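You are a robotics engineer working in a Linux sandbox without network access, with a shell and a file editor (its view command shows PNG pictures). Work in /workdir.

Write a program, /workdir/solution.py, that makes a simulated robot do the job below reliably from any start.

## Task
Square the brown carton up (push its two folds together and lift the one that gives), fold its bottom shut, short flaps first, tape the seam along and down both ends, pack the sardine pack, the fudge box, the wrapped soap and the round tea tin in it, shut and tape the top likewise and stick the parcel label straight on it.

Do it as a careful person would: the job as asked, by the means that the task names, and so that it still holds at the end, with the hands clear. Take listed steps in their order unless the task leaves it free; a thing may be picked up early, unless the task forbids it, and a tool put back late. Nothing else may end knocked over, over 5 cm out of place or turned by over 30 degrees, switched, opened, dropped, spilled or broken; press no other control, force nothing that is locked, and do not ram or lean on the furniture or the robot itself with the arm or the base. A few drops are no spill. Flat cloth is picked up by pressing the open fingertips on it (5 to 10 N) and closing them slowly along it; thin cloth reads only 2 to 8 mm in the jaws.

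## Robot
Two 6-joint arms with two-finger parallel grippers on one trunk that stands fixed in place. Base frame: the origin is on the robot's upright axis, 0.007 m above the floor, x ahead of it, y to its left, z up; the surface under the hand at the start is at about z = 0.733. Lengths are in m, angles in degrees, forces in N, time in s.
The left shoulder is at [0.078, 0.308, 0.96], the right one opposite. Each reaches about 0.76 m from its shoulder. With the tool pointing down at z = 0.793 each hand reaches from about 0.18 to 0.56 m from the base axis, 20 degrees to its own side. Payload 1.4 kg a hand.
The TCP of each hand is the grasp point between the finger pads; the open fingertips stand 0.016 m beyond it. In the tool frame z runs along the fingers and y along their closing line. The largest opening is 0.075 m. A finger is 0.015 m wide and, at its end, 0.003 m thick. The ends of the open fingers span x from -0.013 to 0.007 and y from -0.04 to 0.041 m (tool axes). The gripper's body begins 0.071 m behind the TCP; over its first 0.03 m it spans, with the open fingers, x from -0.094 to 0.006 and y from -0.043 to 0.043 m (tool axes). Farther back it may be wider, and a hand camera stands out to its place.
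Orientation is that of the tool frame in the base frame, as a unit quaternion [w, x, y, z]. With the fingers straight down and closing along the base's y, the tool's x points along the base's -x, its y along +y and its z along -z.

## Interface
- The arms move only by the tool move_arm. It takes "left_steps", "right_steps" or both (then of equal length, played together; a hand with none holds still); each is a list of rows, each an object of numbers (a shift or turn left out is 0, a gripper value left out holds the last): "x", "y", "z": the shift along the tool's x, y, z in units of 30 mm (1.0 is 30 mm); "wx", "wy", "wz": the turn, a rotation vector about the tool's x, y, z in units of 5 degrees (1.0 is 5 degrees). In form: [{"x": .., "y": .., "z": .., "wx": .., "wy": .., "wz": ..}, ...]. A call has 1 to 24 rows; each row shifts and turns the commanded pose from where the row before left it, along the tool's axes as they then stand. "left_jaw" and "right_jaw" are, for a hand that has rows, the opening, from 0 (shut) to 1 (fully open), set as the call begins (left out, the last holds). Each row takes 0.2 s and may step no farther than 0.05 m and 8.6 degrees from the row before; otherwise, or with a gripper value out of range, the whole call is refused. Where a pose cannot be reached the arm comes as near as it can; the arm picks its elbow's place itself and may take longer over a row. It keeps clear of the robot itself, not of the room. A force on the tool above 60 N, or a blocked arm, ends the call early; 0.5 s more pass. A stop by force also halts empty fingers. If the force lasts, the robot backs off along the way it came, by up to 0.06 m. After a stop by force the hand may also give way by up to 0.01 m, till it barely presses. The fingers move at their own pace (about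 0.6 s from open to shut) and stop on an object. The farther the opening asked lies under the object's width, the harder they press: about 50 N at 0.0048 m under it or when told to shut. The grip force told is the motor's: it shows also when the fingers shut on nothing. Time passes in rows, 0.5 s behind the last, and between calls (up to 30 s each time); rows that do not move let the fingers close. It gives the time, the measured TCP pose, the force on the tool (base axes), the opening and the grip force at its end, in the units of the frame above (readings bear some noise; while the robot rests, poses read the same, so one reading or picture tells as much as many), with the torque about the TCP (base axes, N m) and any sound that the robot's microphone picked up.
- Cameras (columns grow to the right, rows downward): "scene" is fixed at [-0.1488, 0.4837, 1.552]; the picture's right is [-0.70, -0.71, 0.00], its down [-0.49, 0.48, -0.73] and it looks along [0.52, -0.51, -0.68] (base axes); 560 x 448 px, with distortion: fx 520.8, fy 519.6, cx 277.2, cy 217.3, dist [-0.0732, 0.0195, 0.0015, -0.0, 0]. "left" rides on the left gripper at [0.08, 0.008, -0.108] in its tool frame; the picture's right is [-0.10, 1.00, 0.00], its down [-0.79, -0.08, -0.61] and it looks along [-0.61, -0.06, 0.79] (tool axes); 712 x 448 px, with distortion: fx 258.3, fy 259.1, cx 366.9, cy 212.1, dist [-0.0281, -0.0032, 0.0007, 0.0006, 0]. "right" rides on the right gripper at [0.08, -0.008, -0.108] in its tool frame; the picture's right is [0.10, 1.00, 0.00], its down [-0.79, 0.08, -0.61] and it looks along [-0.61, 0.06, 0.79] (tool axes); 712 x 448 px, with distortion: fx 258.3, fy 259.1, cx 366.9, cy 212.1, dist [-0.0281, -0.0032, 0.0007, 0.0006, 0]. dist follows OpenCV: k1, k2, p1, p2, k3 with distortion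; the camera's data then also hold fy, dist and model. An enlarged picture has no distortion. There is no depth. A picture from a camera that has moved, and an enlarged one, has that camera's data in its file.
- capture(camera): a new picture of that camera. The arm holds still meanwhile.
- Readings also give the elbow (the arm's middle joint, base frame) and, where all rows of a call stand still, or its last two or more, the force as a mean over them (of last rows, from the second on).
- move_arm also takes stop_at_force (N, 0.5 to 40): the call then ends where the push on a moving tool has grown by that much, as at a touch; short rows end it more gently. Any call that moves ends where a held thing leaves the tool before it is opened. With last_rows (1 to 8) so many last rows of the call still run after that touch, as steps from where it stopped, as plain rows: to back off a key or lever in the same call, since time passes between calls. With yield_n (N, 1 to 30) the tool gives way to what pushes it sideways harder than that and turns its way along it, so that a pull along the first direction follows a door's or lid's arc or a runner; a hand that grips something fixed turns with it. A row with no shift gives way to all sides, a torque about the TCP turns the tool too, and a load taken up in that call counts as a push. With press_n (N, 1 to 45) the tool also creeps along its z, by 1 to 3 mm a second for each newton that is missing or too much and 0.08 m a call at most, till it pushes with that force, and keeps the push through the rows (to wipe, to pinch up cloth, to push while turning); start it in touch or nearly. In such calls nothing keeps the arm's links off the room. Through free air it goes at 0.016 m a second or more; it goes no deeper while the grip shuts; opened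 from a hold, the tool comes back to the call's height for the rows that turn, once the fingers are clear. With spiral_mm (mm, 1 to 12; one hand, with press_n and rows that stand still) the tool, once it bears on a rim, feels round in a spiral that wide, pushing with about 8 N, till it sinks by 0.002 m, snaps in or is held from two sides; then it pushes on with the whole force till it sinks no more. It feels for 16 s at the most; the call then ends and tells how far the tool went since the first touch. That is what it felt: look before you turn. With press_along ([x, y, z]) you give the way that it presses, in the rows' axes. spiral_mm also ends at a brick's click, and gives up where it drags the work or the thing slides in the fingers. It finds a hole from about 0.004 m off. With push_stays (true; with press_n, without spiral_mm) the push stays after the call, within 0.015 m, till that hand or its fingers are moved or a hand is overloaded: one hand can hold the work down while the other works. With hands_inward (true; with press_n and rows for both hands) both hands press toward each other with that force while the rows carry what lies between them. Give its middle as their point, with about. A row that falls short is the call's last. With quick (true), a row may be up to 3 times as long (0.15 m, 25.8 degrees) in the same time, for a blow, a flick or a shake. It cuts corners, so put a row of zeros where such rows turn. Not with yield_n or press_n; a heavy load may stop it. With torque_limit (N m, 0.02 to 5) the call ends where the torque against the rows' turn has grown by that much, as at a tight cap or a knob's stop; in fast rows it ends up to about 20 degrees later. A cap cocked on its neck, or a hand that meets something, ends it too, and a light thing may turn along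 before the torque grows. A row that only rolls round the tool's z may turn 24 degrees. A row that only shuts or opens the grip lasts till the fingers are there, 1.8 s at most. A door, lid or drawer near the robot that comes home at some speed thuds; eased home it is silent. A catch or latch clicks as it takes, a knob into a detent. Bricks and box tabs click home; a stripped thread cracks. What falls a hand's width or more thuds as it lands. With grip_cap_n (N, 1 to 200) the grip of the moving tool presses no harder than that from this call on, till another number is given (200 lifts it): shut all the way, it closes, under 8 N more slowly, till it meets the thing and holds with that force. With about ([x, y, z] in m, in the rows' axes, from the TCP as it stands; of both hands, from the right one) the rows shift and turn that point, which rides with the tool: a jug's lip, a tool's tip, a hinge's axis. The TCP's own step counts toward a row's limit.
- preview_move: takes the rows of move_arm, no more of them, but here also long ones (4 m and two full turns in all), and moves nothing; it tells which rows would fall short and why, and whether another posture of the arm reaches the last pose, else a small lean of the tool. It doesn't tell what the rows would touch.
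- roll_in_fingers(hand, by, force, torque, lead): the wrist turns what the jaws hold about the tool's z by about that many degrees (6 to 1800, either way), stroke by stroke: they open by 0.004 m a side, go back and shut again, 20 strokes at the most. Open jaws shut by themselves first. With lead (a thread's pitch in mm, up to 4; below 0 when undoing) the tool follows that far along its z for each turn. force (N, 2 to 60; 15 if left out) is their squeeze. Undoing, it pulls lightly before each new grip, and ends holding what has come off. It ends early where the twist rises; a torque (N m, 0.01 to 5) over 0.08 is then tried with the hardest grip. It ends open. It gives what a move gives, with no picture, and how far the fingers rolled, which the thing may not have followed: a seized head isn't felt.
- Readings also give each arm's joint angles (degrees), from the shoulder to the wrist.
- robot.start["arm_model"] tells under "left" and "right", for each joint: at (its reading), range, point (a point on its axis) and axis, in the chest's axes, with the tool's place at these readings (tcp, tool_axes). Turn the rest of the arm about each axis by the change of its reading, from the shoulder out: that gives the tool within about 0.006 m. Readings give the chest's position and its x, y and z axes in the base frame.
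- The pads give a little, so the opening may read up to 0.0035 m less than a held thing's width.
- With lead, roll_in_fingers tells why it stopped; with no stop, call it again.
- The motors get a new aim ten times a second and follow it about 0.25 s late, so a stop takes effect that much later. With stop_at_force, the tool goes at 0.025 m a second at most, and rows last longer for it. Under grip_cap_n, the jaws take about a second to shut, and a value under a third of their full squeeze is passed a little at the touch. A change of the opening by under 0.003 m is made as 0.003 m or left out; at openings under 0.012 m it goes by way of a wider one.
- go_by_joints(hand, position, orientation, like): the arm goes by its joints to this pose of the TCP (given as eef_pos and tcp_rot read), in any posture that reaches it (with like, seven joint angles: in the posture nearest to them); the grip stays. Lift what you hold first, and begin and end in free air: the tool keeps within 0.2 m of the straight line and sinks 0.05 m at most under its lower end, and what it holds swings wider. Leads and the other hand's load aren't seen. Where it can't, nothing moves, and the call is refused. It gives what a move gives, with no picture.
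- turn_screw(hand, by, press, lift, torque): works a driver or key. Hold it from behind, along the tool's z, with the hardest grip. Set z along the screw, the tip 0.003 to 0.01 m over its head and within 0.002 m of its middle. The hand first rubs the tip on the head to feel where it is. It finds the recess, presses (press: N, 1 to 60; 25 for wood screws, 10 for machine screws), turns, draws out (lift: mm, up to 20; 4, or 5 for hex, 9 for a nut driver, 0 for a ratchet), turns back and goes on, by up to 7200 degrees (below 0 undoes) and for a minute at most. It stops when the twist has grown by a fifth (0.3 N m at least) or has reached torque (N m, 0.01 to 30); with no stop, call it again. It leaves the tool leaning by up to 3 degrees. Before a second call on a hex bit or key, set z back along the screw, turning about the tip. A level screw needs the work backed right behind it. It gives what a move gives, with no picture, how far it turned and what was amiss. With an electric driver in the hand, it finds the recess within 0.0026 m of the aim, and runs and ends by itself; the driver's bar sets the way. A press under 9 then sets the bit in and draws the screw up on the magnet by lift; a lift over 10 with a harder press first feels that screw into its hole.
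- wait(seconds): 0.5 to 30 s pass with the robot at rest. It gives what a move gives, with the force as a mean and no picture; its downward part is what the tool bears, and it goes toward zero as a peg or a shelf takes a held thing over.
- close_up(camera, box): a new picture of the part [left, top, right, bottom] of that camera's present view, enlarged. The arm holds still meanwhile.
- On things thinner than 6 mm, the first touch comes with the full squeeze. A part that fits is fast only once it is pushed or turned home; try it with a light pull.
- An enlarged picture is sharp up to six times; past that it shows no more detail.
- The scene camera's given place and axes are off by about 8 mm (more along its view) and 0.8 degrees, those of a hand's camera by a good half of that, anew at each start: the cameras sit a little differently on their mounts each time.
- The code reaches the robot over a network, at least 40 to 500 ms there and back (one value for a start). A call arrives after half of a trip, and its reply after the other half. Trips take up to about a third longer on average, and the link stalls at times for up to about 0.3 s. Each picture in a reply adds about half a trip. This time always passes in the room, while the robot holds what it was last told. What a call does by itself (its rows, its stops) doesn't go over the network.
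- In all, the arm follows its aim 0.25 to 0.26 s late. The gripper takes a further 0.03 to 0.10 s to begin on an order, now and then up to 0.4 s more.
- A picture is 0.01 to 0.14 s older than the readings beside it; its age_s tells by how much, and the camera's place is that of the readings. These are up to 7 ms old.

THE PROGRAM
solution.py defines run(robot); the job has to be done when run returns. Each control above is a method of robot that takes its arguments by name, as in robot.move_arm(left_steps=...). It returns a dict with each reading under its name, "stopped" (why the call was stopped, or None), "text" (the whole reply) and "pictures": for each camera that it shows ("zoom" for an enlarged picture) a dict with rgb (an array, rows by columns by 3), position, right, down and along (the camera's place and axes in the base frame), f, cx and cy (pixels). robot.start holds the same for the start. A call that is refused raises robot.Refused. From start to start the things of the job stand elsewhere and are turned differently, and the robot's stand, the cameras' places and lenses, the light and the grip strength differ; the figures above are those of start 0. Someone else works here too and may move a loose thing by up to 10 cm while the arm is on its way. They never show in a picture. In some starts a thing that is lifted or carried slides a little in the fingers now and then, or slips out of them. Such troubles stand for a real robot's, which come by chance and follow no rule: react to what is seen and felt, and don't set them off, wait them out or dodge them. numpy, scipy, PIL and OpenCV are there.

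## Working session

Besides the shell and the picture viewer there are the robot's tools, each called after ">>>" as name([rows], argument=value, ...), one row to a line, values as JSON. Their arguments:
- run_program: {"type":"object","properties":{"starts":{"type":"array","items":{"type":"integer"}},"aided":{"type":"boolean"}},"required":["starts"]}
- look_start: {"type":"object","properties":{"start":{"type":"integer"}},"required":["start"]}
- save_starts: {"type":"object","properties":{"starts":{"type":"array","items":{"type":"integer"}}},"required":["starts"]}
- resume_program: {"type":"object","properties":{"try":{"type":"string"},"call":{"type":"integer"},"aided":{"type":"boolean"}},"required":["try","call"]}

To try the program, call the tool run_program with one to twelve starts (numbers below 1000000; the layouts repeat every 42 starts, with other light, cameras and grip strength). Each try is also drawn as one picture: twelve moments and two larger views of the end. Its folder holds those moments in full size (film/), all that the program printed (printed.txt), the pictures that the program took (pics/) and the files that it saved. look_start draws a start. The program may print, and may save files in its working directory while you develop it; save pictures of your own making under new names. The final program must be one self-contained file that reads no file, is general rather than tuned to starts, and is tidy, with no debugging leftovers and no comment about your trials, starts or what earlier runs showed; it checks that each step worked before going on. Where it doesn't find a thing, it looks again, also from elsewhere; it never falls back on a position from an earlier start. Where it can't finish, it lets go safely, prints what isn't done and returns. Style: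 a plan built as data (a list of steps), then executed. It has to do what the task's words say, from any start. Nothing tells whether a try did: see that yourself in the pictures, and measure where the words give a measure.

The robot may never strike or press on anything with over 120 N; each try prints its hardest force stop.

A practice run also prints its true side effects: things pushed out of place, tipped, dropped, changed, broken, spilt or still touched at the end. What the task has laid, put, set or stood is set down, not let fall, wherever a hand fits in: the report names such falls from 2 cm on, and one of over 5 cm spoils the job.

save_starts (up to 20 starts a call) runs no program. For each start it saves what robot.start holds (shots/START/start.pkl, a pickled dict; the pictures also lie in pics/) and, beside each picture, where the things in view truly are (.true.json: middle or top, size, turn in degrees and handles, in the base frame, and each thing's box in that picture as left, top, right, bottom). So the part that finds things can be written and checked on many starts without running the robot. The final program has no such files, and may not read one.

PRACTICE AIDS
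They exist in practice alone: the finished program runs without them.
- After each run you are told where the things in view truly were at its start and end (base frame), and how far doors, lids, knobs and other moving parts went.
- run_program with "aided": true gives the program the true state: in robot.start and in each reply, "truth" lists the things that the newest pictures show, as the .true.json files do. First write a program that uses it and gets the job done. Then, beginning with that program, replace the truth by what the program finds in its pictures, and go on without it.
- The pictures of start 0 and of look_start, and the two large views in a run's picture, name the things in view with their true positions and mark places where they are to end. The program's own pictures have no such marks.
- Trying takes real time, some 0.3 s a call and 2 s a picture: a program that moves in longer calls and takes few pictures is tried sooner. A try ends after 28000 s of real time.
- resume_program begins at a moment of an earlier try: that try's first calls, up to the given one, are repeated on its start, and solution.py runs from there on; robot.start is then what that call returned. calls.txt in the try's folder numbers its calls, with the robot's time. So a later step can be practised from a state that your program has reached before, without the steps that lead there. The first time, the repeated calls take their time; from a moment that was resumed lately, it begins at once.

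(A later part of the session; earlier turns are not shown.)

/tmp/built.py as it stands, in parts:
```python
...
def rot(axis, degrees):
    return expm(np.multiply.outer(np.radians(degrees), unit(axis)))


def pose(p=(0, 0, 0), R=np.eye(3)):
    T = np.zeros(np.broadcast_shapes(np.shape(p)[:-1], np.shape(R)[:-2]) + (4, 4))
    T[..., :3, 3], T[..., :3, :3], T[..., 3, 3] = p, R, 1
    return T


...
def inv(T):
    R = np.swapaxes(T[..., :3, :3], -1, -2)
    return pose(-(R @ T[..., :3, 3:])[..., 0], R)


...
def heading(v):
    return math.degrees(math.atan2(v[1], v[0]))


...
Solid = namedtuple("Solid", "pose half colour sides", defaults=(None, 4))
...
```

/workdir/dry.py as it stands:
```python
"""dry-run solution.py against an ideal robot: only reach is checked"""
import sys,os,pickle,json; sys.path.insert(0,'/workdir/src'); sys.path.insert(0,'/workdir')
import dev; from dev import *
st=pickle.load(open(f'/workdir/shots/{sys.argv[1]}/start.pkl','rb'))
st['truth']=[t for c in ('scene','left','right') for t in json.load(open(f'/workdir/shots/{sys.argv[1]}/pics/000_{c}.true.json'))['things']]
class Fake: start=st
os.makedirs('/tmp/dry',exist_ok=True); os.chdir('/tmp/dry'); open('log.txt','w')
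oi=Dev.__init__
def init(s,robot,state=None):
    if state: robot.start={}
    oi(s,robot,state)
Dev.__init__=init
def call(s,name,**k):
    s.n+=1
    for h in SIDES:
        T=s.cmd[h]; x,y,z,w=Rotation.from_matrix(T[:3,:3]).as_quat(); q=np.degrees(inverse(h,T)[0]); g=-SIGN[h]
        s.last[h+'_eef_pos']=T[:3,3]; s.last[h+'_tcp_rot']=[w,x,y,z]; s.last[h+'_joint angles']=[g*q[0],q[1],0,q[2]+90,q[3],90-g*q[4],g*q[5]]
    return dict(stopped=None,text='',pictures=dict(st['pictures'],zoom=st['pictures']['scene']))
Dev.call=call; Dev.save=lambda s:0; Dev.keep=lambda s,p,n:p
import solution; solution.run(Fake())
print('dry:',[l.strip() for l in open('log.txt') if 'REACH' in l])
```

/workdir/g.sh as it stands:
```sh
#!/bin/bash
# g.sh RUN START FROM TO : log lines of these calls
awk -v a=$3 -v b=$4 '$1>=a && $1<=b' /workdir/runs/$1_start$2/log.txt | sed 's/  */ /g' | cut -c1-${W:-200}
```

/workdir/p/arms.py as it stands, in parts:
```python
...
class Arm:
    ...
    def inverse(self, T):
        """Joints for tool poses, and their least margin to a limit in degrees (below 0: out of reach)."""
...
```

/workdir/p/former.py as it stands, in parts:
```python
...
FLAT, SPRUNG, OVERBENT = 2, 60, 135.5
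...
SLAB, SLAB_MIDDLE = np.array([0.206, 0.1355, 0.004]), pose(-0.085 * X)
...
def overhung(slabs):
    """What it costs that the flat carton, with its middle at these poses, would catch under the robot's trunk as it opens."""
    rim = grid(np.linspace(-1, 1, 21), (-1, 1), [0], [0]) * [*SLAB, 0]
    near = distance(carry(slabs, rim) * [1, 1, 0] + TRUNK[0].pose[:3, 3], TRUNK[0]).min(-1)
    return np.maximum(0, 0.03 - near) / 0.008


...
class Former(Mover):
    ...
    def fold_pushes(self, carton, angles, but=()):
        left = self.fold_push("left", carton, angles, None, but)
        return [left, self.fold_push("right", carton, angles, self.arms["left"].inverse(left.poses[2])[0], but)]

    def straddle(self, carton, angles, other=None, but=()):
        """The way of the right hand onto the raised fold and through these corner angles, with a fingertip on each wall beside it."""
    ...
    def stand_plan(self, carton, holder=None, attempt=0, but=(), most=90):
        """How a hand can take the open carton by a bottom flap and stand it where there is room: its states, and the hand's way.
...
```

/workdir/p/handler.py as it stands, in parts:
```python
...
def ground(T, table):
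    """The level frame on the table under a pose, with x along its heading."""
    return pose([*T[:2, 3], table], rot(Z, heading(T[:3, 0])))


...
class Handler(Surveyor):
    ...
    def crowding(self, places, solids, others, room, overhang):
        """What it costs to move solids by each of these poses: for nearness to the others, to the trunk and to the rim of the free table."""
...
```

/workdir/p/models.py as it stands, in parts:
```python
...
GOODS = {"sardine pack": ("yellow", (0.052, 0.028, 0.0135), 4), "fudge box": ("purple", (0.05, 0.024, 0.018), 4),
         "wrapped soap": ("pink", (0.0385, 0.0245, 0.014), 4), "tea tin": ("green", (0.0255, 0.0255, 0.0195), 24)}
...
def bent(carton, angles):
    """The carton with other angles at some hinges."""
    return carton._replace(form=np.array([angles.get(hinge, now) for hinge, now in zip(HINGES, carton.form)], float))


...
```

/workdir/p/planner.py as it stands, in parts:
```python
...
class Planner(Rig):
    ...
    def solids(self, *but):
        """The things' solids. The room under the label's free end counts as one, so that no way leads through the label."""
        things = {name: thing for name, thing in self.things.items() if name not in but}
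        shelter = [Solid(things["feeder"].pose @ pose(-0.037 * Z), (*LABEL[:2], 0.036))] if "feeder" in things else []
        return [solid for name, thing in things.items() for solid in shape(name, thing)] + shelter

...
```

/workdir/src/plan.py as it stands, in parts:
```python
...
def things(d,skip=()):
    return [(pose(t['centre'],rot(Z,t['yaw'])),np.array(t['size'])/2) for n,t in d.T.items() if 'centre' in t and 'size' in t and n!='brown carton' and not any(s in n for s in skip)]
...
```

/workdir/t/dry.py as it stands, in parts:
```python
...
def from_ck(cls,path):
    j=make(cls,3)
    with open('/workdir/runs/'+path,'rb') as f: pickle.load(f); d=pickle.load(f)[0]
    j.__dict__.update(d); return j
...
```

View /workdir/v/a.png

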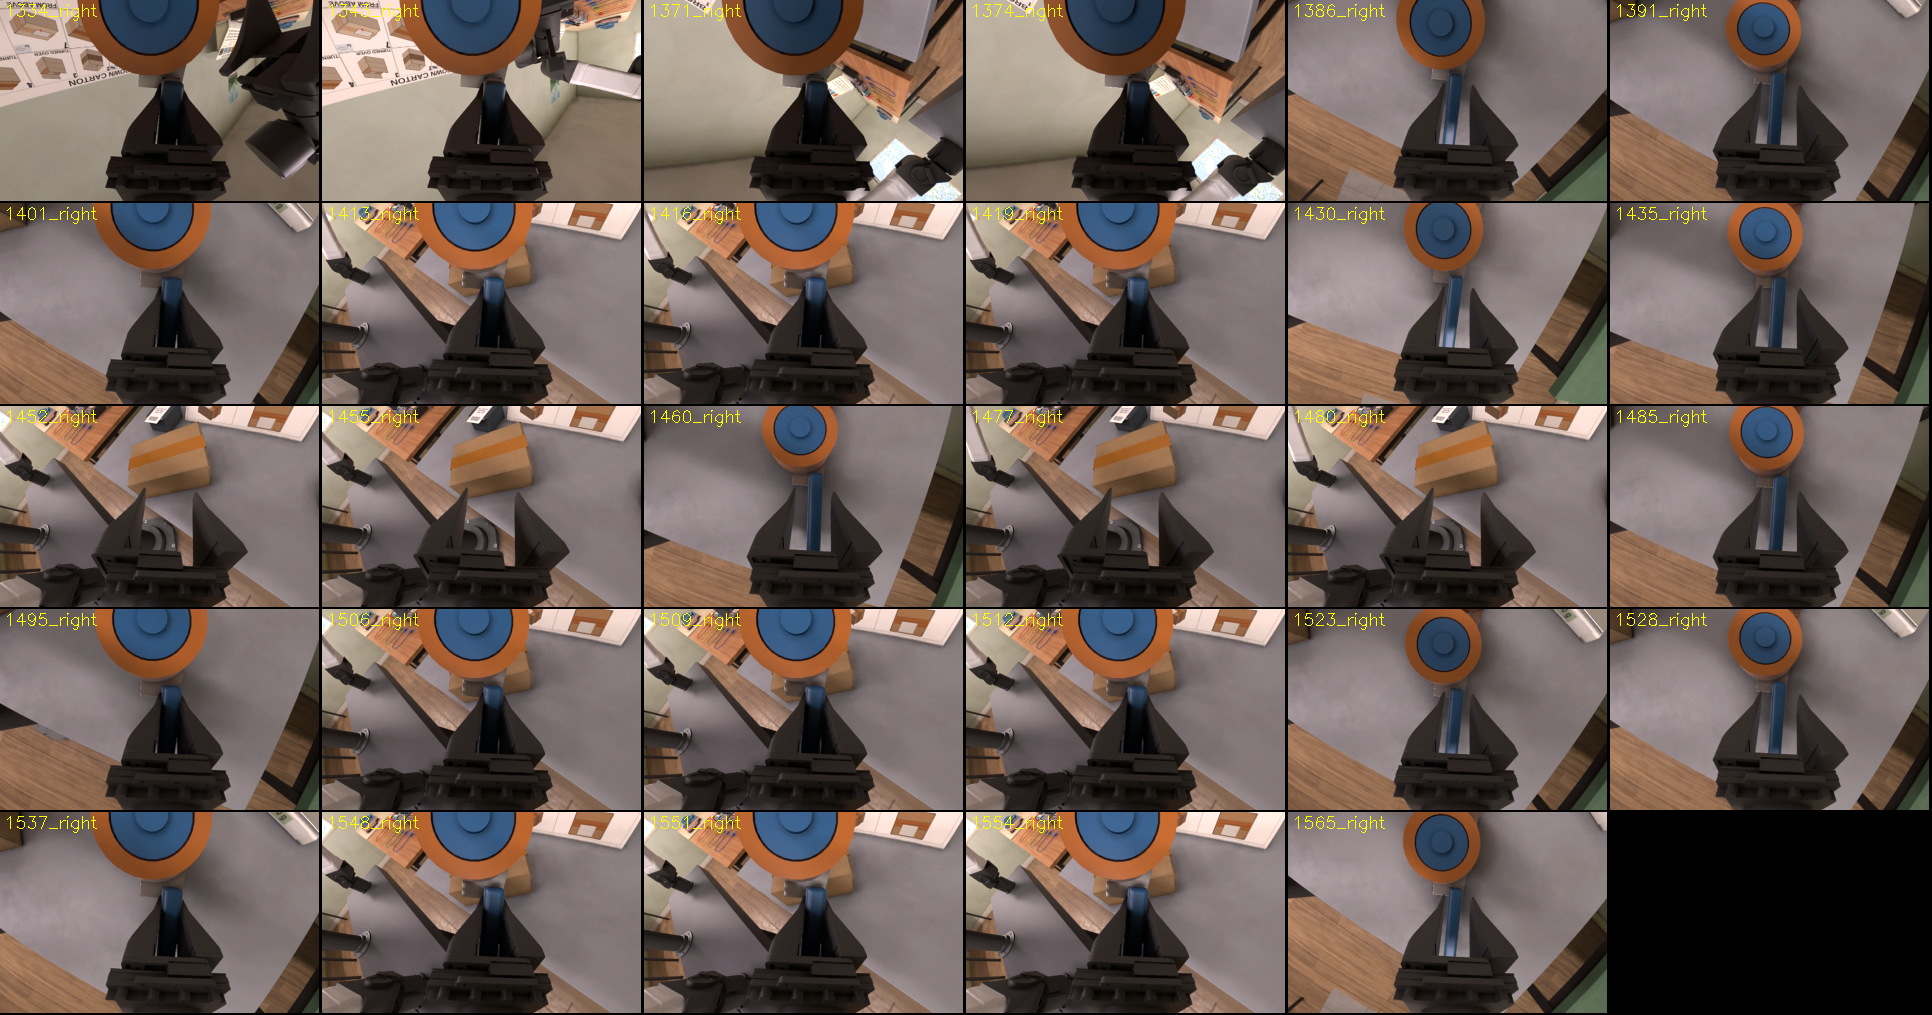

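View /workdir/runs/136_start402/film.png

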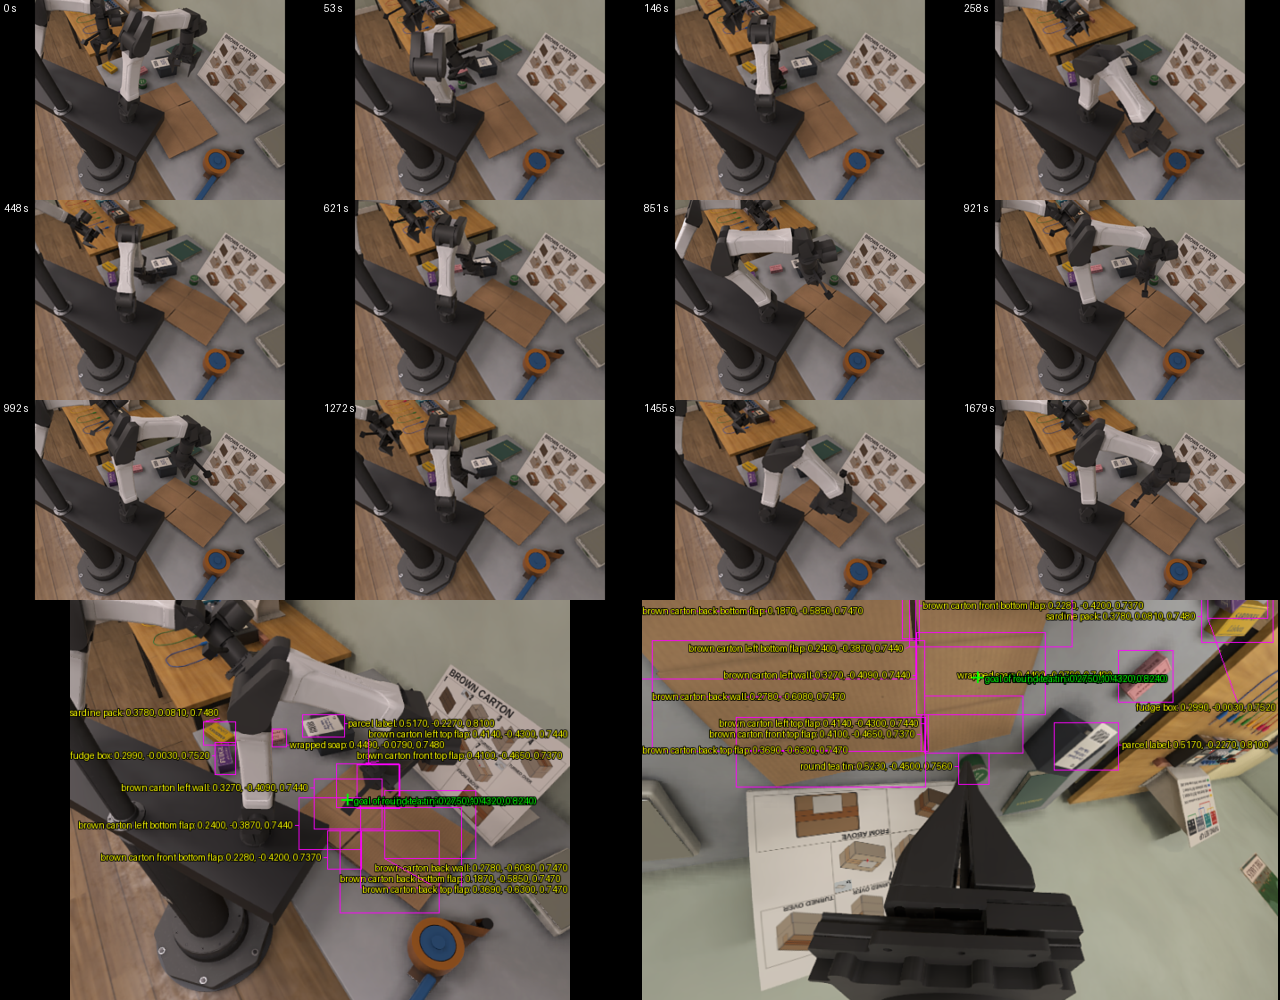

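```bash
cd /workdir; cat mk.sh; grep -n "" p/former.py | sed -n 1,215p | cut -d: -f2-
```

```text
#!/bin/bash
# mk.sh [stop index] [most failures] : write the dev stub as solution.py (modules are frozen in a snapshot so that p/ may be edited during a run)
S=/workdir/snap/$(date +%s); mkdir -p $S; cp /workdir/p/*.py $S
cat > /workdir/solution.py <<F
import os; os.environ['OPENBLAS_NUM_THREADS']='1'
import sys; sys.path.insert(0,'$S')
from job import *
import harness
def run(robot):
    harness.H.stop,harness.H.most=${1:-99},${2:-99}
    j,i=harness.begin(Job,robot)
    try: log('LEFT',[s.what for s in j.carry_out(PLAN)][:1])
    except Exception: log('CRASH',harness.traceback.format_exc()[-900:])
F
from mover import *

# ---------------------------------------------------------------- forming the carton

# The corners of the shut fingers' tip, and the ways in which the fingers' edges run from them.
TIP_CORNERS, FINGER_EDGES = grid((0.0075, -0.0075), (-0.003, 0.003), [0]), grid((0, -1), (-0.29, 0.29), [-1])
PINCH, LOOSE, ASTRIDE, CARTON_WEIGHT = 0.05, 0.018, 0.046, 1.4

# Where a leaning hand's body would come down on the edge of the flap between its fingers.
HEEL = np.array([-0.094, 0, -0.071])

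# The corner's angle in the flat carton, when the newly opened one is let go, and from where it springs back to square.
FLAT, SPRUNG, OVERBENT = 2, 60, 135.5

# Where both arms reach all round the flat carton, and how far from there they still do: x, y and the heading of its length.
OPENING_SPOT, OPENING_SLACK = np.array([0.43, -0.24, 80]), np.array([0.07, 0.12, 16])

# The flat carton's half sizes, and its middle in its level frame.
SLAB, SLAB_MIDDLE = np.array([0.206, 0.1355, 0.004]), pose(-0.085 * X)

# The same for the standing carton, whose best heading depends on the work.
WORK_SPOT, SQUARING, FOLDING, TAPING = np.array([0.41, -0.2]), 112, 116, 128

# Ways to swing it upright past other things: how far it is drawn back as it tips, how high it is lifted, and what that costs.
DETOURS = np.array([(0, 0.05, 0), (0.04, 0.05, 0.4), (0, 0.1, 0.4), (0.04, 0.1, 0.8)])


def sheared(carton, corner, share=0.5):
    """The carton with another corner angle; it stays in place this share of the way from its front wall to its back wall."""
    other = bent(carton, {"corner": corner})
    shift = carton_plates(carton)["back"].pose[:3, 3] - carton_plates(other)["back"].pose[:3, 3]
    return other._replace(pose=pose(share * shift) @ other.pose)


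def tipped(carton):
    """The lying carton, with its bottom end raised."""
    edge = apply(carton.pose, [0, -(WIDTH + CARD) / 2, HEIGHT / 2 + FLAP])
    return carton._replace(pose=pose(edge, rot(carton.pose[:3, 0], 25)) @ pose(-edge) @ carton.pose)


def astride(corner):
    """The opening of jaws astride a fold with this angle."""
    return ASTRIDE * np.interp(corner, (55, 90, 105), (0.62, 1, 1.2))


def overhung(slabs):
    """What it costs that the flat carton, with its middle at these poses, would catch under the robot's trunk as it opens."""
    rim = grid(np.linspace(-1, 1, 21), (-1, 1), [0], [0]) * [*SLAB, 0]
    near = distance(carry(slabs, rim) * [1, 1, 0] + TRUNK[0].pose[:3, 3], TRUNK[0]).min(-1)
    return np.maximum(0, 0.03 - near) / 0.008


def slant(turns, outward):
    """By how many degrees the shut fingers' foremost edge leans outward from upright."""
    edges = turns @ FINGER_EDGES.T
    return np.degrees(np.arctan2(outward @ edges, Z @ edges)).min(-1)


def tip_on(point, turns, *normals):
    """Tool poses whose shut fingertips touch, at the point, the faces with these normals."""
    return tip_at(point + sum((np.abs(n @ turns) @ [0.008, 0.003, 0])[..., None] * n for n in normals), turns)


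class Former(Mover):
    """Opens the flat carton, stands it up and squares it."""

    def fold_push(self, side, carton, angles, other=None, but=()):
        """The way of a hand's shut tips at its fold, from above the table through these corner angles.

        Only a push on the very crease opens the carton, so the tips are so turned that, stood on the table, their foremost corner is level with it."""
        G = ground(carton.pose, self.table)
        out = SIGN[side] * G[:3, 0]
        creases = [[-0.12, 0, CARD] - rot(Y, a) @ X * (0.17 if a < 80 else 0.145) if side == "right" else [0.12, 0, CARD] for a in (FLAT, *angles)]
        skew, tilt, roll = grid(range(-70, 71, 10), range(20, 57, 4), range(0, 360, 15)).T
        turns = rot(Z, heading(-out) + skew) @ rot(Y, 180 - tilt) @ rot(Z, roll)
        ends = TIP_CORNERS @ np.swapaxes(turns, 1, 2)
        behind, heights = (v - v.min(1, keepdims=True) for v in (ends @ out, ends[..., 2]))
        miss = np.where(behind < 0.001, np.abs(heights - creases[0][2]), 0).max(1)
        prefer = (miss / 0.001) ** 2 + (skew / 60) ** 2 + ((tilt - 38) / 20) ** 2 + np.maximum(0, 1 - slant(turns, out) / 8) ** 2
        n, along = grid(np.flatnonzero(prefer < 2.5), (0, -0.018, 0.018, -0.033, 0.033)).T
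        turns, ends, behind, prefer = (v[n.astype(int)] for v in (turns, ends, behind, prefer))
        poses = [tip_at(apply(G, crease + along[:, None] * Y) - ends[np.arange(len(n)), behind.argmin(1)], turns) for crease in creases[1:]]
        poses = [pose(0.02 * out + 0.04 * Z) @ poses[0], pose(0.008 * out) @ poses[0]] + poses
        stages = [Stage(P, 0, self.solids("carton", *but), moved(pose(-0.012 * out), shape("carton", bent(carton, {"corner": a}))), other=other)
                  for P, a in zip(poses, [angles[0], angles[0], *angles])]
        Q = self.arms[side].inverse(poses[2])[0]
        stages.append(Stage(pose(0.02 * Z) @ self.arms[side].forward(Q + self.give(side, Q, -30 * out)), 0, ()))
        return self.choose(side, stages, prefer + (along / 0.04) ** 2)

    def fold_pushes(self, carton, angles, but=()):
        left = self.fold_push("left", carton, angles, None, but)
        return [left, self.fold_push("right", carton, angles, self.arms["left"].inverse(left.poses[2])[0], but)]

    def straddle(self, carton, angles, other=None, but=()):
        """The way of the right hand onto the raised fold and through these corner angles, with a fingertip on each wall beside it."""
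        G, stages = ground(carton.pose, self.table), []
        apart = ANY_TURN[:, :, 1] * np.sign(ANY_TURN[:, 2, 1:2])
        inward, up = (ASTRIDE * apart @ G[:3, ::2]).T
        upper = np.outer(inward, X) + 0.008 * np.abs(ANY_TURN[:, :, 0] @ G[:3, :3]) * [-1, 0, 1]
        for a in angles:
            plates = carton_plates(bent(carton, {"corner": a}))
            top = apply(inv(G), corners([plates["back"]]))
            poses = tip_at(apply(G, [top[:, 0].min(), 0, top[:, 2].max()] + upper) - astride(a) / 2 * apart, ANY_TURN)
            stages.append(Stage(poses, astride(a), self.solids("carton", *but), moved(G @ pose([0.008, 0, -0.004]) @ inv(G), plates.values()), other=other))
        stages.insert(0, stages[0]._replace(poses=pose(0.025 * Z - 0.035 * G[:3, 0]) @ stages[0].poses, opening=ASTRIDE))
        return self.choose("right", stages, (np.maximum(0, 0.032 - upper[:, 0]) / 0.008) ** 2 + (np.maximum(0, 0.028 - up) / 0.008) ** 2)

    def feel_table(self, choices):
        """Ease the tips onto the table under their second poses. Gives their poses, raised or lowered so that those just touch it."""
        goals = {c.side: tip_on(np.r_[apply(c.poses[1], TIP)[:2], self.table], c.poses[1][:3, :3], Z) for c in choices}
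        self.creep({side: pose(0.012 * Z) @ goal for side, goal in goals.items()}, tries=1, speed=0.07)
        self.move(goals, GENTLY, push={side: -4 * Z for side in goals})
        log("   table felt", [(mm(self.lag(side)), self.effort(side).round()) for side in goals])  #D
        if min(self.lag(side)[2] for side in goals) < -0.009:
            raise Failed("a fingertip met something above the table")
        return {c.side: pose((self.point(c.side)[2] + 0.001 - apply(c.poses[1], TIP)[2]) * Z) @ c.poses for c in choices}

    def opening_cost(self, carton):
        """How hard the flat carton is to open and take where it lies, were the goods out of the way."""
        left, right = self.fold_pushes(carton, (FLAT, 25, 60, 88), GOODS)
        holding = self.straddle(carton, (25, 60, 100), but=GOODS)
        standing = self.stand_plan(bent(carton, {"corner": 94}), self.arms["right"].inverse(holding.poses[-1])[0], but=GOODS, most=10)[1]
        return max(overhung(ground(carton.pose, 0) @ SLAB_MIDDLE), *(choice.cost for choice in (left, right, holding, standing)))

    def opening_spot(self, carton):
        """Where to open the flat carton: about the usual spot, unless other things leave no room there."""
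        spots = OPENING_SPOT + grid(np.arange(-0.15, 0.1, 0.01), np.arange(-0.28, 0.15, 0.02), range(-32, 25, 4))
        places, unusual = pose(spots * [1, 1, 0] + self.table * Z, rot(Z, spots[:, 2])), np.linalg.norm((spots - OPENING_SPOT) / OPENING_SLACK, axis=1)
        cramped = self.crowding(places, [Solid(pose(0.01 * Z), SLAB)], self.solids("carton", *GOODS), 0.008, 0.06) + overhung(places)
        if cramped[unusual < 1.3].min() < 2:
            return OPENING_SPOT
        within = inv(ground(carton.pose, self.table) @ SLAB_MIDDLE) @ carton.pose
        return cheapest_of(0.5 * cramped + unusual, lambda n: (self.opening_cost(carton._replace(pose=places[n] @ within)), spots[n]), 50)[1]

    def nudge_plan(self, carton, spot, trouble, blocked):
        """The push on an edge that brings the flat carton nearest to a spot where it is easily opened, if any does; but not along the blocked ways."""
        G = ground(carton.pose, self.table) @ SLAB_MIDDLE
        edge, along, aside, length = grid((0, 90, 180, 270), np.linspace(-0.88, 0.88, 7), (-11, 0, 11), (0.03, 0.06, 0.095)).T
        normals = rot(Z, edge) @ X
        points, ways = (normals + along[:, None] * np.cross(Z, normals)) * SLAB * [1, 1, 0], -rot(Z, edge + aside) @ X
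        lever = np.cross(points, ways)[:, 2]
        twist = np.c_[ways, np.outer(lever / 0.12 ** 2, Z)] * (length / (1 + (lever / 0.12) ** 2))[:, None]
        places = [G @ nudge(share * twist) for share in (0, 0.25, 0.5, 0.75, 1)]
        fixed, hands = self.solids("carton", *GOODS), [Solid(pose([0.245 * s, 0, 0.045]), (0.03, 0.02, 0.02)) for s in (1, -1)]

        def badness(P):
            yaw = np.degrees(np.arctan2(P[:, 1, 0], P[:, 0, 0]))
            return (((np.c_[P[:, :2, 3], yaw] - spot) / OPENING_SLACK) ** 2).sum(1) + self.crowding(P, hands, fixed, 0.03, 9) / 5 + overhung(P)

        def squeeze(P):
            return self.crowding(P, [Solid(pose(0.01 * Z), SLAB)], self.solids("carton"), 0.015, 0.06)

        loss = badness(places[-1]) - badness(G[None]) + np.maximum(0, np.max([squeeze(P) for P in places[2::2]], 0) - 0.7 * squeeze(G[None])) + 3 * length
        loss += sum(99 * (ways @ G[:3, :3].T @ way > 0.7) for way in blocked)

        def plan(n):
            out, choices = G[:3, :3] @ normals[n], []
            poses = [tip_on(apply(P[n], points[n] + 0.002 * Z), ANY_TURN, out, Z) for P in places]
            poses = [pose(0.014 * out + 0.045 * Z) @ poses[0], pose(0.012 * out) @ poses[0]] + poses
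            for side in SIDES:
                J = self.arms[side].jacobian(self.arms[side].inverse(poses[4])[0], TIP)
                sinking = (J[:, 2] * (-out @ J) / STIFFNESS).sum(1) / (J[:, 2] ** 2 / STIFFNESS).sum(1)
                prefer = np.maximum(0, sinking) ** 2 + np.minimum(0, slant(ANY_TURN, out) / 25) ** 2 + 2 + 2 * ANY_TURN[:, 2, 2]
                choices.append(self.choose(side, [Stage(P, 0, self.solids("carton")) for P in poses], prefer))
            choice = cheapest(choices)
            after = carton._replace(pose=places[-1][n] @ inv(G) @ carton.pose)
            return (choice.cost + min(self.opening_cost(after), 6)) / 3 if choice.cost < FAIR else 99, (choice, out, after)

        cost, made = cheapest_of(loss, plan, 60)
        log("   nudge", badness(G[None]), cost, made[0].side, made[0].cost, mm(made[2].pose[:2, 3]), heading(made[2].pose[:3, 0]))  #D
        return made if cost < min(trouble, 6) / 3 + 0.5 * (trouble > FAIR) else None

    def lay_handy(self, attempt):
        """Push the flat carton by its edges to where both hands can get at it, and move the goods that are in the way."""
        if not lying(self.carton):
            return
        standing = resting(bent(self.carton, {"corner": 90})._replace(pose=self.carton.pose @ turn(X, 90)), self.table)
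        places, cost = self.work_spots([standing], but=GOODS)
        work = Solid(places[cost.argmin()] @ standing.pose, (LENGTH / 2 + 0.065, WIDTH / 2 + 0.04, 0.3))
        unhandy = angle(self.carton, "corner") < 14 and self.opening_cost(self.carton) > 2.5
        blocked, spot = [], self.opening_spot(self.carton) if unhandy else OPENING_SPOT
        wanted = Solid(pose(spot * [1, 1, 0] + self.table * Z, rot(Z, spot[2])), SLAB + [0, 0.02, 0.3])
        self.make_room(work, Solid(ground(self.carton.pose, self.table) @ SLAB_MIDDLE, (0.3, 0.1, 0.3)), *[wanted] * int(unhandy))
        log("   opening spot", spot, unhandy)  #D
        for pushes in range(9 * unhandy):
            trouble = self.opening_cost(self.watch())
            log("   opening cost", trouble)  #D
            plan = pushes < 8 and trouble > 1.7 + 0.15 * pushes and self.nudge_plan(self.carton, spot, trouble, blocked)
            if not plan:
                break
            choice, out, after = plan
            self.make_way(choice)
            self.come_to([choice])
            way = pose(0.001 * Z) @ self.feel_table([choice])[choice.side]
            self.move({choice.side: pose(0.008 * Z) @ way[1]}, 0.05)
            for goal in way[1:]:
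                self.creep({choice.side: goal}, 0.002, 2, 5, {choice.side: [out, np.cross(Z, out)]}, speed=0.05)
                log("     push", mm(self.point(choice.side)[2] - self.table), mm(self.lag(choice.side)), self.effort(choice.side).round())  #D
                if np.linalg.norm(self.effort(choice.side)) > 9 or np.linalg.norm(self.lag(choice.side)) > 0.023:
                    blocked.append(-out)
                    break
            else:
                blocked = []
            self.move({choice.side: pose(0.01 * out + 0.05 * Z) @ self.hand(choice.side)})
            self.things["carton"] = after
            self.step_back(choice.side)
        G, hand = ground(self.carton.pose, self.table), np.vstack(hand_parts(0))
        low = carry(inv(G) @ self.fold_push("left", self.carton, (FLAT, 88), but=GOODS).poses[1], hand)
        low = low[low[:, 2] - hand[:, 3] < 0.06]
        if self.fold_push("left", self.carton, (FLAT, 88)).cost > 2:
            self.make_room(Solid(G @ pose((low.min(0) + low.max(0)) / 2), np.ptp(low, axis=0) / 2 + [0.04, 0.04, 0.3]), work)

    def push_folds(self, goals, span, force, corner, speed=0.07, rest=0, **options):
        """Move the hands on, while the right one pushes along its wall and the left one holds against that."""
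        along = force * (math.cos(math.radians(corner)) * span - math.sin(math.radians(corner)) * Z)
```

```bash
cd /workdir; sed -n 213,262p p/former.py; grep -n "def open_up" -A32 p/former.py | cut -d- -f2-; for r in 134_start276 134_start318 135_start360 133_start234; do echo == $r; grep -h "opening\|nudge\|FAILED\|  put \|STEP [1-5] " runs/$r/log.txt | awk '{print} /STEP 5 /{exit}' | cut -c1-150 | head -42; done
```

```text
    def push_folds(self, goals, span, force, corner, speed=0.07, rest=0, **options):
        """Move the hands on, while the right one pushes along its wall and the left one holds against that."""
        along = force * (math.cos(math.radians(corner)) * span - math.sin(math.radians(corner)) * Z)
        self.move(goals, speed, rest, push={"left": -max(along @ span, 0) * span - min(2, 0.4 * force) * Z, "right": along}, **options)
        self.things["carton"] = bent(self.carton, {"corner": corner})

    def leave_fold(self, span):
        """Draw the left tip out from under its fold."""
        self.move({"left": pose([0.012 * span + 0.001 * Z, 0.028 * span + 0.006 * Z, 0.028 * span + 0.05 * Z]) @ self.hand("left")}, 0.05)

    def seat_tips(self, choices):
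        """Stand the right tip on the table, and push the carton up to it with the left one. Gives the hands' ways from there, and the way between them."""
        ways = self.feel_table(choices)
        span = unit((self.point("left") - self.point("right")) * [1, 1, 0])
        ways["right"] = pose((self.point("right") - apply(ways["right"][2], TIP)) * [1, 1, 0]) @ ways["right"]
        self.move({"right": ways["right"][2]}, GENTLY, 2, push={"right": -3 * Z})
        stop = ((apply(ways["right"][2], TIP) - apply(choices[1].poses[2], TIP)) @ span - 0.006) * span
        self.move({"left": pose(0.012 * Z) @ ways["left"][1]}, 0.06)
        self.creep({"left": pose(0.0015 * Z) @ ways["left"][1]}, 0.0015, speed=0.04)
        self.creep({"left": pose(stop + 0.001 * Z) @ ways["left"][2]}, 0.002, 3, 3, {"left": np.cross(Z, span)}, speed=GENTLY)
        ways["left"] = pose((self.point("left") - apply(ways["left"][2], TIP)) * [1, 1, 0]) @ ways["left"]
        self.move({"left": ways["left"][2]}, GENTLY, 2, push={"left": -3 * Z - 2 * span})
        return ways, span

    def break_open(self, carton, attempt):
        """Push the carton's folds together, lift the right one till the creases yield, and let it sink back as far as it will."""
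        angles = (FLAT, 12, 25, 40, 60, 75, 88, 100)
        choices = self.fold_pushes(carton, angles)
        log("   folds", why(*choices))  #D
        self.come_to(choices, most=2 * FAIR)
        self.check_still(carton, 0.006)
        ways, span = self.seat_tips(choices)

        def goals(n):
            return {side: way[n] for side, way in ways.items()}

        most = 17 + 3 * (attempt % 4)
        forces = np.interp(angles, (FLAT, 12, 25, 40, 75, 90), (0.7 * most, most, 0.5 * most + 8, 0.5 * most + 3.5, 5, 1.5))
        self.push_folds(goals(2), span, 0.3 * most, 20, GENTLY, 3)
        for n, force in enumerate(forces, 2):
            corner = angles[n - 2]
            self.push_folds(goals(n), span, force, max(0.82 * corner, corner - 5), 0.07 if n > 2 else GENTLY, 3 * (n == 2))
            apart = np.linalg.norm(self.point("left") - self.point("right")) + 0.0007 * np.linalg.norm(self.effort("right")) - 0.008
            peek("truth", (n, force, mm(apart), [(mm(apply(inv(ground(carton.pose, self.table)), self.point(k))), self.effort(k).round()) for k in SIDES]))  #D
            if apart > 0.406 if corner > 35 else apart < abs(0.24 + 0.17 * np.exp(1j * math.radians(corner))) - 0.014:
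                break
        else:
            self.wait(8)
        self.push_folds(goals(n), span, 1.5, corner, rest=2)
        away = pose([0.03 * Z - 0.02 * span, 0.09 * Z - 0.03 * span]) @ ways["right"][2]
415:    def open_up(self, attempt):
        """Open the flat carton, and stand it up."""
        if lying(self.watch()):
            if angle(self.carton, "corner") < 14:
                self.break_open(self.carton, attempt)
            else:
                self.tow(self.carton)
            held = abs(self.carton.pose[2, 0]) < 0.07 and attempt % 3 < 2 and self.raise_walls(self.carton)
            self.stand(self.carton, attempt, held)

    def shear_to(self, corner, carton, holds):
        """Work the hands, which hold walls of the carton in this state, till it shows that corner. Gives the corner that it shows."""
        aim, planned = angle(carton, "corner"), carton_plates(carton)
        for left in range(4)[::-1]:
            seen = angle(self.watch(carton, free=()), "corner")
            if abs(seen - corner) < 1 or not left:
                return seen
            aim += np.clip(corner - seen, -6, 6)
            wanted = carton_plates(sheared(carton, aim))
            self.move({side: wanted[wall].pose @ inv(planned[wall].pose) @ hand for side, wall, hand in holds}, GENTLY)

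    def square_plan(self, carton, attempt):
        """How both hands can lean the walls over and set the carton down square where there is room: its states, the walls that they hold, and their ways."""
        states = [sheared(carton, a) for a in (90, OVERBENT + 2, 92)]
        places, cost = self.work_spots(states[:2], SQUARING)

        def plan(n):
            cartons = [carton, carton] + [c._replace(pose=places[n] @ c.pose) for c in states + states[:1]]
            cartons[1:-1], found = [resting(c, self.table + 0.015) for c in cartons[1:-1]], []
            for first in LONG:
                left = self.pinch_for("left", (first, "bottom"), cartons)
                for second in sorted(set(WALLS) - {first}) if left.cost < DOABLE else ["left"]:
                    right = self.pinch_for("right", (second, "bottom"), cartons, self.arms["left"].inverse(left.poses)[0])
== 134_start276
55 STEP 1 calibrate | sim 132 wall 198 cpu 31
58 STEP 2 clear_fold | sim 132 wall 208 cpu 32
74    put fudge box ((r 0.1)) [325 0 754]
101    put wrapped soap ((r 0)) [450 -75 751]
127    put tea tin ((r 0)) [525 -450 756]
141    opening spot [0.33 -0.48 76] True
144    opening cost 8.07
144    nudge [17.9] -12.1 right 0.703 [317 -389] 76.6
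162    opening cost 19.3
162    nudge [5.17] 0.0855 right 0.0512 [319 -420] 68.3
181    opening cost 25.2
181    nudge [4.28] -1.2 right 1.35 [338 -431] 68.2
200    opening cost 18.9
200    nudge [0.354] 1.82 right 0.165 [347 -403] 73.7
219    opening cost 7.73
219    nudge [0.062] 2.39 right 0.873 [340 -409] 79.7
237    opening cost 8.66
237    nudge [0.048] 2.51 right 1.18 [344 -410] 72.8
237 STEP 3 lay_handy | sim 567 wall 792 cpu 161
266 FAILED open_up stopped in row 3 (right hand): the force on the tool passed its limit at 92 N (the readings are from after the stop); the commanded
284 STEP 2 clear_fold | sim 662 wall 869 cpu 166
287    opening spot [0.33 -0.48 72] True
290    opening cost 44.4
290    nudge [4.58] -1.03 right 0.529 [343 -383] 70.6
313    opening cost 8.8
313    nudge [2.16] -0.331 right 0.257 [360 -396] 71.8
332    opening cost 4.65
332    nudge [0.101] 2.08 right 0.0452 [347 -425] 74.3
332 STEP 3 lay_handy | sim 796 wall 1071 cpu 244
408 FAILED open_up a pose was out of reach (open_up:423 stand:405 pinch:324 come_to:185 creep:187 move:182 play:165)
427 STEP 2 clear_fold | sim 991 wall 1272 cpu 256
430    opening spot [0.43 -0.24 80] False
430 STEP 3 lay_handy | sim 991 wall 1277 cpu 258
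437 FAILED open_up the left hand lacks reach or room (open_up:423 stand:410 pinch:324 come_to:182)
456 STEP 2 clear_fold | sim 1043 wall 1318 cpu 270
459    opening spot [0.43 -0.24 80] False
459 STEP 3 lay_handy | sim 1043 wall 1323 cpu 271
521 STEP 4 open_up | sim 1166 wall 1464 cpu 284
562 STEP 5 square | sim 1274 wall 1596 cpu 298
== 134_start318
48 STEP 1 calibrate | sim 94 wall 169 cpu 28
51 STEP 2 clear_fold | sim 94 wall 181 cpu 30
67    put fudge box ((r 0.2)) [325 0 755]
94    put wrapped soap ((r 0)) [450 -75 752]
120    put tea tin ((r 0)) [525 -450 757]
133    opening spot [0.33 -0.48 76] True
136    opening cost 8.14
136    nudge [18] -12 right 0.546 [315 -387] 76.9
155    opening cost 16.5
155    nudge [4.61] 0.0861 right 0.0581 [324 -420] 68.6
173    opening cost 21.5
173    nudge [3.96] -1.54 right 0.406 [341 -419] 70.9
191    opening cost 14
191    nudge [0.578] 1.87 right 0.861 [339 -413] 78.6
211    opening cost 8.13
211    nudge [0.065] 2.15 right 0.143 [348 -396] 72.2
229    opening cost 6.26
229    nudge [0.132] 2.01 right 0.0498 [340 -405] 78.1
247    opening cost 8.09
247    nudge [0.016] 2.54 right 1.01 [346 -408] 71.1
247 STEP 3 lay_handy | sim 482 wall 803 cpu 194
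319 FAILED open_up a pose was out of reach (open_up:423 stand:405 pinch:324 come_to:184 go:183 play:165)
338 STEP 2 clear_fold | sim 638 wall 957 cpu 207
341    opening spot [0.43 -0.24 80] False
341 STEP 3 lay_handy | sim 638 wall 962 cpu 209
396 FAILED open_up a pose was out of reach (open_up:423 stand:405 pinch:324 come_to:184 go:183 play:165)
415 STEP 2 clear_fold | sim 771 wall 1144 cpu 245
418    opening spot [0.43 -0.24 80] False
418 STEP 3 lay_handy | sim 771 wall 1148 cpu 247
425 FAILED open_up the left hand lacks reach or room (open_up:423 stand:410 pinch:324 come_to:182)
444 STEP 2 clear_fold | sim 806 wall 1191 cpu 259
447    opening spot [0.43 -0.24 80] False
447 STEP 3 lay_handy | sim 806 wall 1196 cpu 261
509 STEP 4 open_up | sim 896 wall 1300 cpu 275
554 STEP 5 square | sim 986 wall 1421 cpu 292
== 135_start360
45 STEP 1 calibrate | sim 76 wall 174 cpu 29
48 STEP 2 clear_fold | sim 76 wall 187 cpu 30
63    put fudge box ((r 0.1)) [325 0 755]
85 FAILED lay_handy the jaws missed the wrapped soap (lay_handy:183 make_room:195 shift_aside:185 take:125 seize:104)
119    put wrapped soap ((r 0)) [450 -75 752]
147    put tea tin ((r 0.1)) [425 0 757]
162    opening spot [0.34 -0.46 64] True
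165    opening cost 8.23
165    nudge [17] -10.2 right 0.668 [316 -386] 77.1
183    opening cost 21.5
183    nudge [6.67] -0.942 right 0.219 [330 -443] 61.6
204    opening cost 14.6
204    nudge [5.66] -1.51 right 1.55 [335 -392] 74.2
223    opening cost 10
223    nudge [2.12] 0.869 right 1.92 [351 -401] 67.8
242    opening cost 8.49
242    nudge [0.567] 1.95 right 0.0424 [344 -427] 67
264    opening cost 20
264    nudge [0.629] 1.78 right 0.162 [353 -405] 67.6
284    opening cost 8.52
284    nudge [0.374] 2.24 right 0.26 [354 -433] 62.2
305    opening cost 8.99
305    nudge [0.415] 1.97 right 0.133 [355 -405] 70.4
324    opening cost 10.5
324 STEP 3 lay_handy | sim 684 wall 936 cpu 251
330 FAILED open_up the right hand lacks reach or room (open_up:419 break_open:242 come_to:188)
361    put tape gun ((r 0)) [-34 -752 767]
374 STEP 2 clear_fold | sim 741 wall 1004 cpu 259
377    opening spot [0.33 -0.48 76] True
380    opening cost 4.46
380    nudge [0.132] 2.09 right 0.152 [335 -419] 77.3
380 STEP 3 lay_handy | sim 741 wall 1107 cpu 321
453 FAILED open_up a pose was out of reach (open_up:423 stand:405 pinch:324 come_to:190 go:183 play:165)
472 STEP 2 clear_fold | sim 932 wall 1244 cpu 332
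475    opening spot [0.43 -0.24 80] False
475 STEP 3 lay_handy | sim 932 wall 1249 cpu 334
482 FAILED open_up the right hand lacks reach or room (open_up:423 stand:410 pinch:324 come_to:188)
501 STEP 2 clear_fold | sim 972 wall 1285 cpu 347
504    opening spot [0.43 -0.24 80] False
504 STEP 3 lay_handy | sim 972 wall 1289 cpu 348
564 STEP 4 open_up | sim 1067 wall 1412 cpu 364
618 STEP 5 square | sim 1173 wall 1568 cpu 385
== 133_start234
46 STEP 1 calibrate | sim 81 wall 166 cpu 27
49 STEP 2 clear_fold | sim 81 wall 188 cpu 29
65    put fudge box ((r 0.4)) [325 0 752]
92    put wrapped soap ((r 0)) [450 -75 749]
118    put tea tin ((r 0)) [450 25 754]
131    opening spot [0.35 -0.48 64] True
134    opening cost 8.16
134    nudge [17.4] -10.2 right 0.586 [314 -388] 76.9
155    opening cost 12
155    nudge [5.54] -0.915 right 0.0636 [328 -425] 66.6
172    opening cost 20.9
172    nudge [3.39] -0.688 right 0.402 [344 -430] 69.4
189    opening cost 16.4
189    nudge [0.49] 2.16 right 0.18 [356 -401] 66
205    opening cost 7.32
205    nudge [1.97] 0.541 right 0.129 [348 -429] 68.7
223    opening cost 13.1
223    nudge [0.386] 2.32 right 0.146 [358 -401] 66
243    opening cost 8.1
243    nudge [0.782] 1.72 right 0.106 [349 -428] 69.7
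261    opening cost 13.3
261    nudge [0.382] 2.32 right 0.133 [360 -401] 66.4
281    opening cost 2.85
281 STEP 3 lay_handy | sim 626 wall 939 cpu 238
378 STEP 4 open_up | sim 775 wall 1106 cpu 251
436 FAILED square the carton did not stay square (square:436)
458 STEP 4 open_up | sim 901 wall 1310 cpu 292
464 STEP 5 square | sim 901 wall 1320 cpu 295
```

```bash
cd /workdir; W=260 ./g.sh 134 276 237 270; cd t; cat > l24.py <<'E'
from dry import *
from job import *
j=from_ck(Job,'134_start276/ck0237.pkl')
for k,t in j.things.items(): print(k,(t.pose[:3,3]*1000).round(),round(heading(t.pose[:3,0])))
print('free',j.free.round(2).tolist())
c=j.carton; within=inv(ground(c.pose,j.table)@SLAB_MIDDLE)@c.pose
from harness import why
for spot in ([.33,-.48,76],[.33,-.5,76],[.31,-.52,76],[.34,-.46,68],[.33,-.3,88],[.33,-.2,90],[.33,-.1,90],[.36,0,85],[.40,.05,85]):
    cc=c._replace(pose=pose(np.array(spot)*[1,1,0]+j.table*Z,rot(Z,spot[2]))@within)
    P=pose(np.array(spot)*[1,1,0]+j.table*Z,rot(Z,spot[2]))
    for but in ([*GOODS],[*GOODS,'tape gun'])[:1+(spot[1]<-.4)]:
        l,r=j.fold_pushes(cc,(FLAT,25,60,88),but); wr=j.why
        h=j.straddle(cc,(25,60,100),but=but)
        s=j.stand_plan(bent(cc,{"corner":94}),j.arms["right"].inverse(h.poses[-1])[0],but=but,most=10)[1]
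        print(spot,len(but),'over %.1f crowd %.1f left %.1f right %.1f hold %.1f stand %.1f'%(overhung(P),j.crowding(P[None],[Solid(pose(0.01*Z),SLAB)],j.solids("carton",*GOODS),0.008,0.06)[0],l.cost,r.cost,h.cost,s.cost),wr[3:6] if r.cost>3 else '')
E
OPENBLAS_NUM_THREADS=1 timeout 200 python3 l24.py
```

```text
237 seen carton 0.81/0.81 379 [342 -408 89] yaw 79 roll 90 pitch 0 c 1 top [-0 -1 8 -1] bot [0 -1 5 -1] ERR [0 -2 2] -0.4 [-1 -0 -1 8 -1 0 -1 5 -1]
237 opening cost 8.66
237 nudge [0.048] 2.51 right 1.18 [344 -410] 72.8
237 STEP 3 lay_handy | sim 567 wall 792 cpu 161
243 seen carton 0.81/0.81 377 [343 -408 89] yaw 79 roll 90 pitch 0 c 1 top [-0 -1 8 -1] bot [0 -1 5 -1] ERR [0 -2 2] -0.4 [-1 -0 -1 8 -1 0 -1 5 -1]
243 folds ((l 0.7) (right 5.19 margin 6 lack [0.5 0.7 0.7 0.3 0 0 0 0 0 0 0.6] q [-76 70 -38 62 39 68]))
251 seen carton 0.79/0.79 195 [341 -409 89] yaw 79 roll 90 pitch 0 c 2 top [-1 -1 8 -1] bot [-1 0 7 -1] ERR [-1 -2 2] -0.6 [0 -1 -1 8 -1 -1 0 7 -1]
253 table felt (([0 -2 -2] [0 -1 -5]) ([7 -1 5] [1 -0 -2]))
264 (2 11.9 413 (([111 2 10] [-0 -15 -6]) ([-302 -24 5] [2 11 -0]))) TRUE [336 -415 87] yaw 82 roll 90 pitch 0 c 2 top [0 0 -0 0] bot [0 0 -0 0]
265 strain left:(105 18) right:(89 22) 3
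265 (3 17 407 (([109 2 11] [-1 -19 -6]) ([-295 -17 14] [2 16 0]))) TRUE [335 -416 87] yaw 81 roll 90 pitch 0 c 2 top [0 -0 -0 0] bot [0 0 -0 0]
266 call move_arm stopped in row 3 (right hand): the force on the tool passed its limit at 92 N (the readings are from after the stop); the commanded pose is now the measured one ()
266 FAILED open_up stopped in row 3 (right hand): the force on the tool passed its limit at 92 N (the readings are from after the stop); the commanded pose is now the measured one (open_up:419 break_open:254 push_folds:216 move:182 play:159)
269 at failure TRUE [299 -463 90] yaw 84 roll 90 pitch 2 c 2 top [0 0 0 -0] bot [0 -0 0 0]
carton [ 342. -408.  826.] 79
leaflet [ 489. -627.  732.] -32
feeder [ 516. -228.  812.] -44
tape gun [ 177. -806.  765.] -13
sardine pack [372.  89. 750.] 76
fudge box [328.  -0. 754.] 1
wrapped soap [456. -77. 749.] 134
tea tin [ 528. -451.  759.] -101
free [[0.62, -0.24], [0.41, 0.13], [0.36, 0.14], [0.22, -0.11], [-0.1, -0.7], [-0.1, -0.72], [0.02, -0.76], [0.13, -0.79], [0.38, -0.81], [0.6, -0.45]]
[0.33, -0.48, 76] 4 over 0.0 crowd 0.0 left 0.8 right 5.1 hold 1.5 stand 4.9 (3, 'lack', array([0.5, 0.8, 0.8, 0. , 0. , 0. , 0. ]))
[0.33, -0.48, 76] 5 over 0.0 crowd 0.0 left 0.8 right 3.2 hold 1.5 stand 4.9 (3, 'lack', array([0. , 0.4, 0.4, 0. , 0. , 0. , 0. ]))
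[0.33, -0.5, 76] 4 over 0.0 crowd 0.0 left 1.0 right 6.8 hold 1.6 stand 8.6 (9, 'lack', array([0.6, 1. , 1. , 0. , 0. , 0. , 0.6]))
[0.33, -0.5, 76] 5 over 0.0 crowd 0.0 left 1.0 right 3.8 hold 1.6 stand 8.6 (10, 'lack', array([0. , 0.7, 0.7, 0. , 0. , 0. , 0.5]))
[0.31, -0.52, 76] 4 over 0.1 crowd 44.9 left 1.2 right 16.2 hold 1.8 stand 9.3 (20, 'lack', array([1.8, 1.8, 1.8, 0.1, 0. , 0.2, 1.4]))
[0.31, -0.52, 76] 5 over 0.1 crowd 44.9 left 1.2 right 3.9 hold 1.8 stand 9.3 (4, 'lack', array([0. , 0.4, 0.4, 0. , 0. , 0.2, 0. ]))
[0.34, -0.46, 68] 4 over 0.0 crowd 55.4 left 1.9 right 4.8 hold 0.6 stand 4.7 (12, 'lack', array([0. , 0.8, 0.5, 0. , 0. , 0. , 0. ]))
[0.34, -0.46, 68] 5 over 0.0 crowd 55.4 left 1.9 right 1.8 hold 0.6 stand 4.7 
[0.33, -0.3, 88] 4 over 0.6 crowd 53.7 left 0.0 right 1.9 hold 0.1 stand 12.3 
[0.33, -0.2, 90] 4 over 0.1 crowd 37.9 left 0.0 right 0.8 hold 0.0 stand 9.6 
[0.33, -0.1, 90] 4 over 0.1 crowd 39.0 left 0.1 right 0.5 hold 0.0 stand 28.5 
[0.36, 0, 85] 4 over 0.0 crowd 85.0 left 0.1 right 0.4 hold 0.0 stand 53.2 
[0.4, 0.05, 85] 4 over 0.0 crowd 39.9 left 0.1 right 0.4 hold 0.1 stand 50.6 
```

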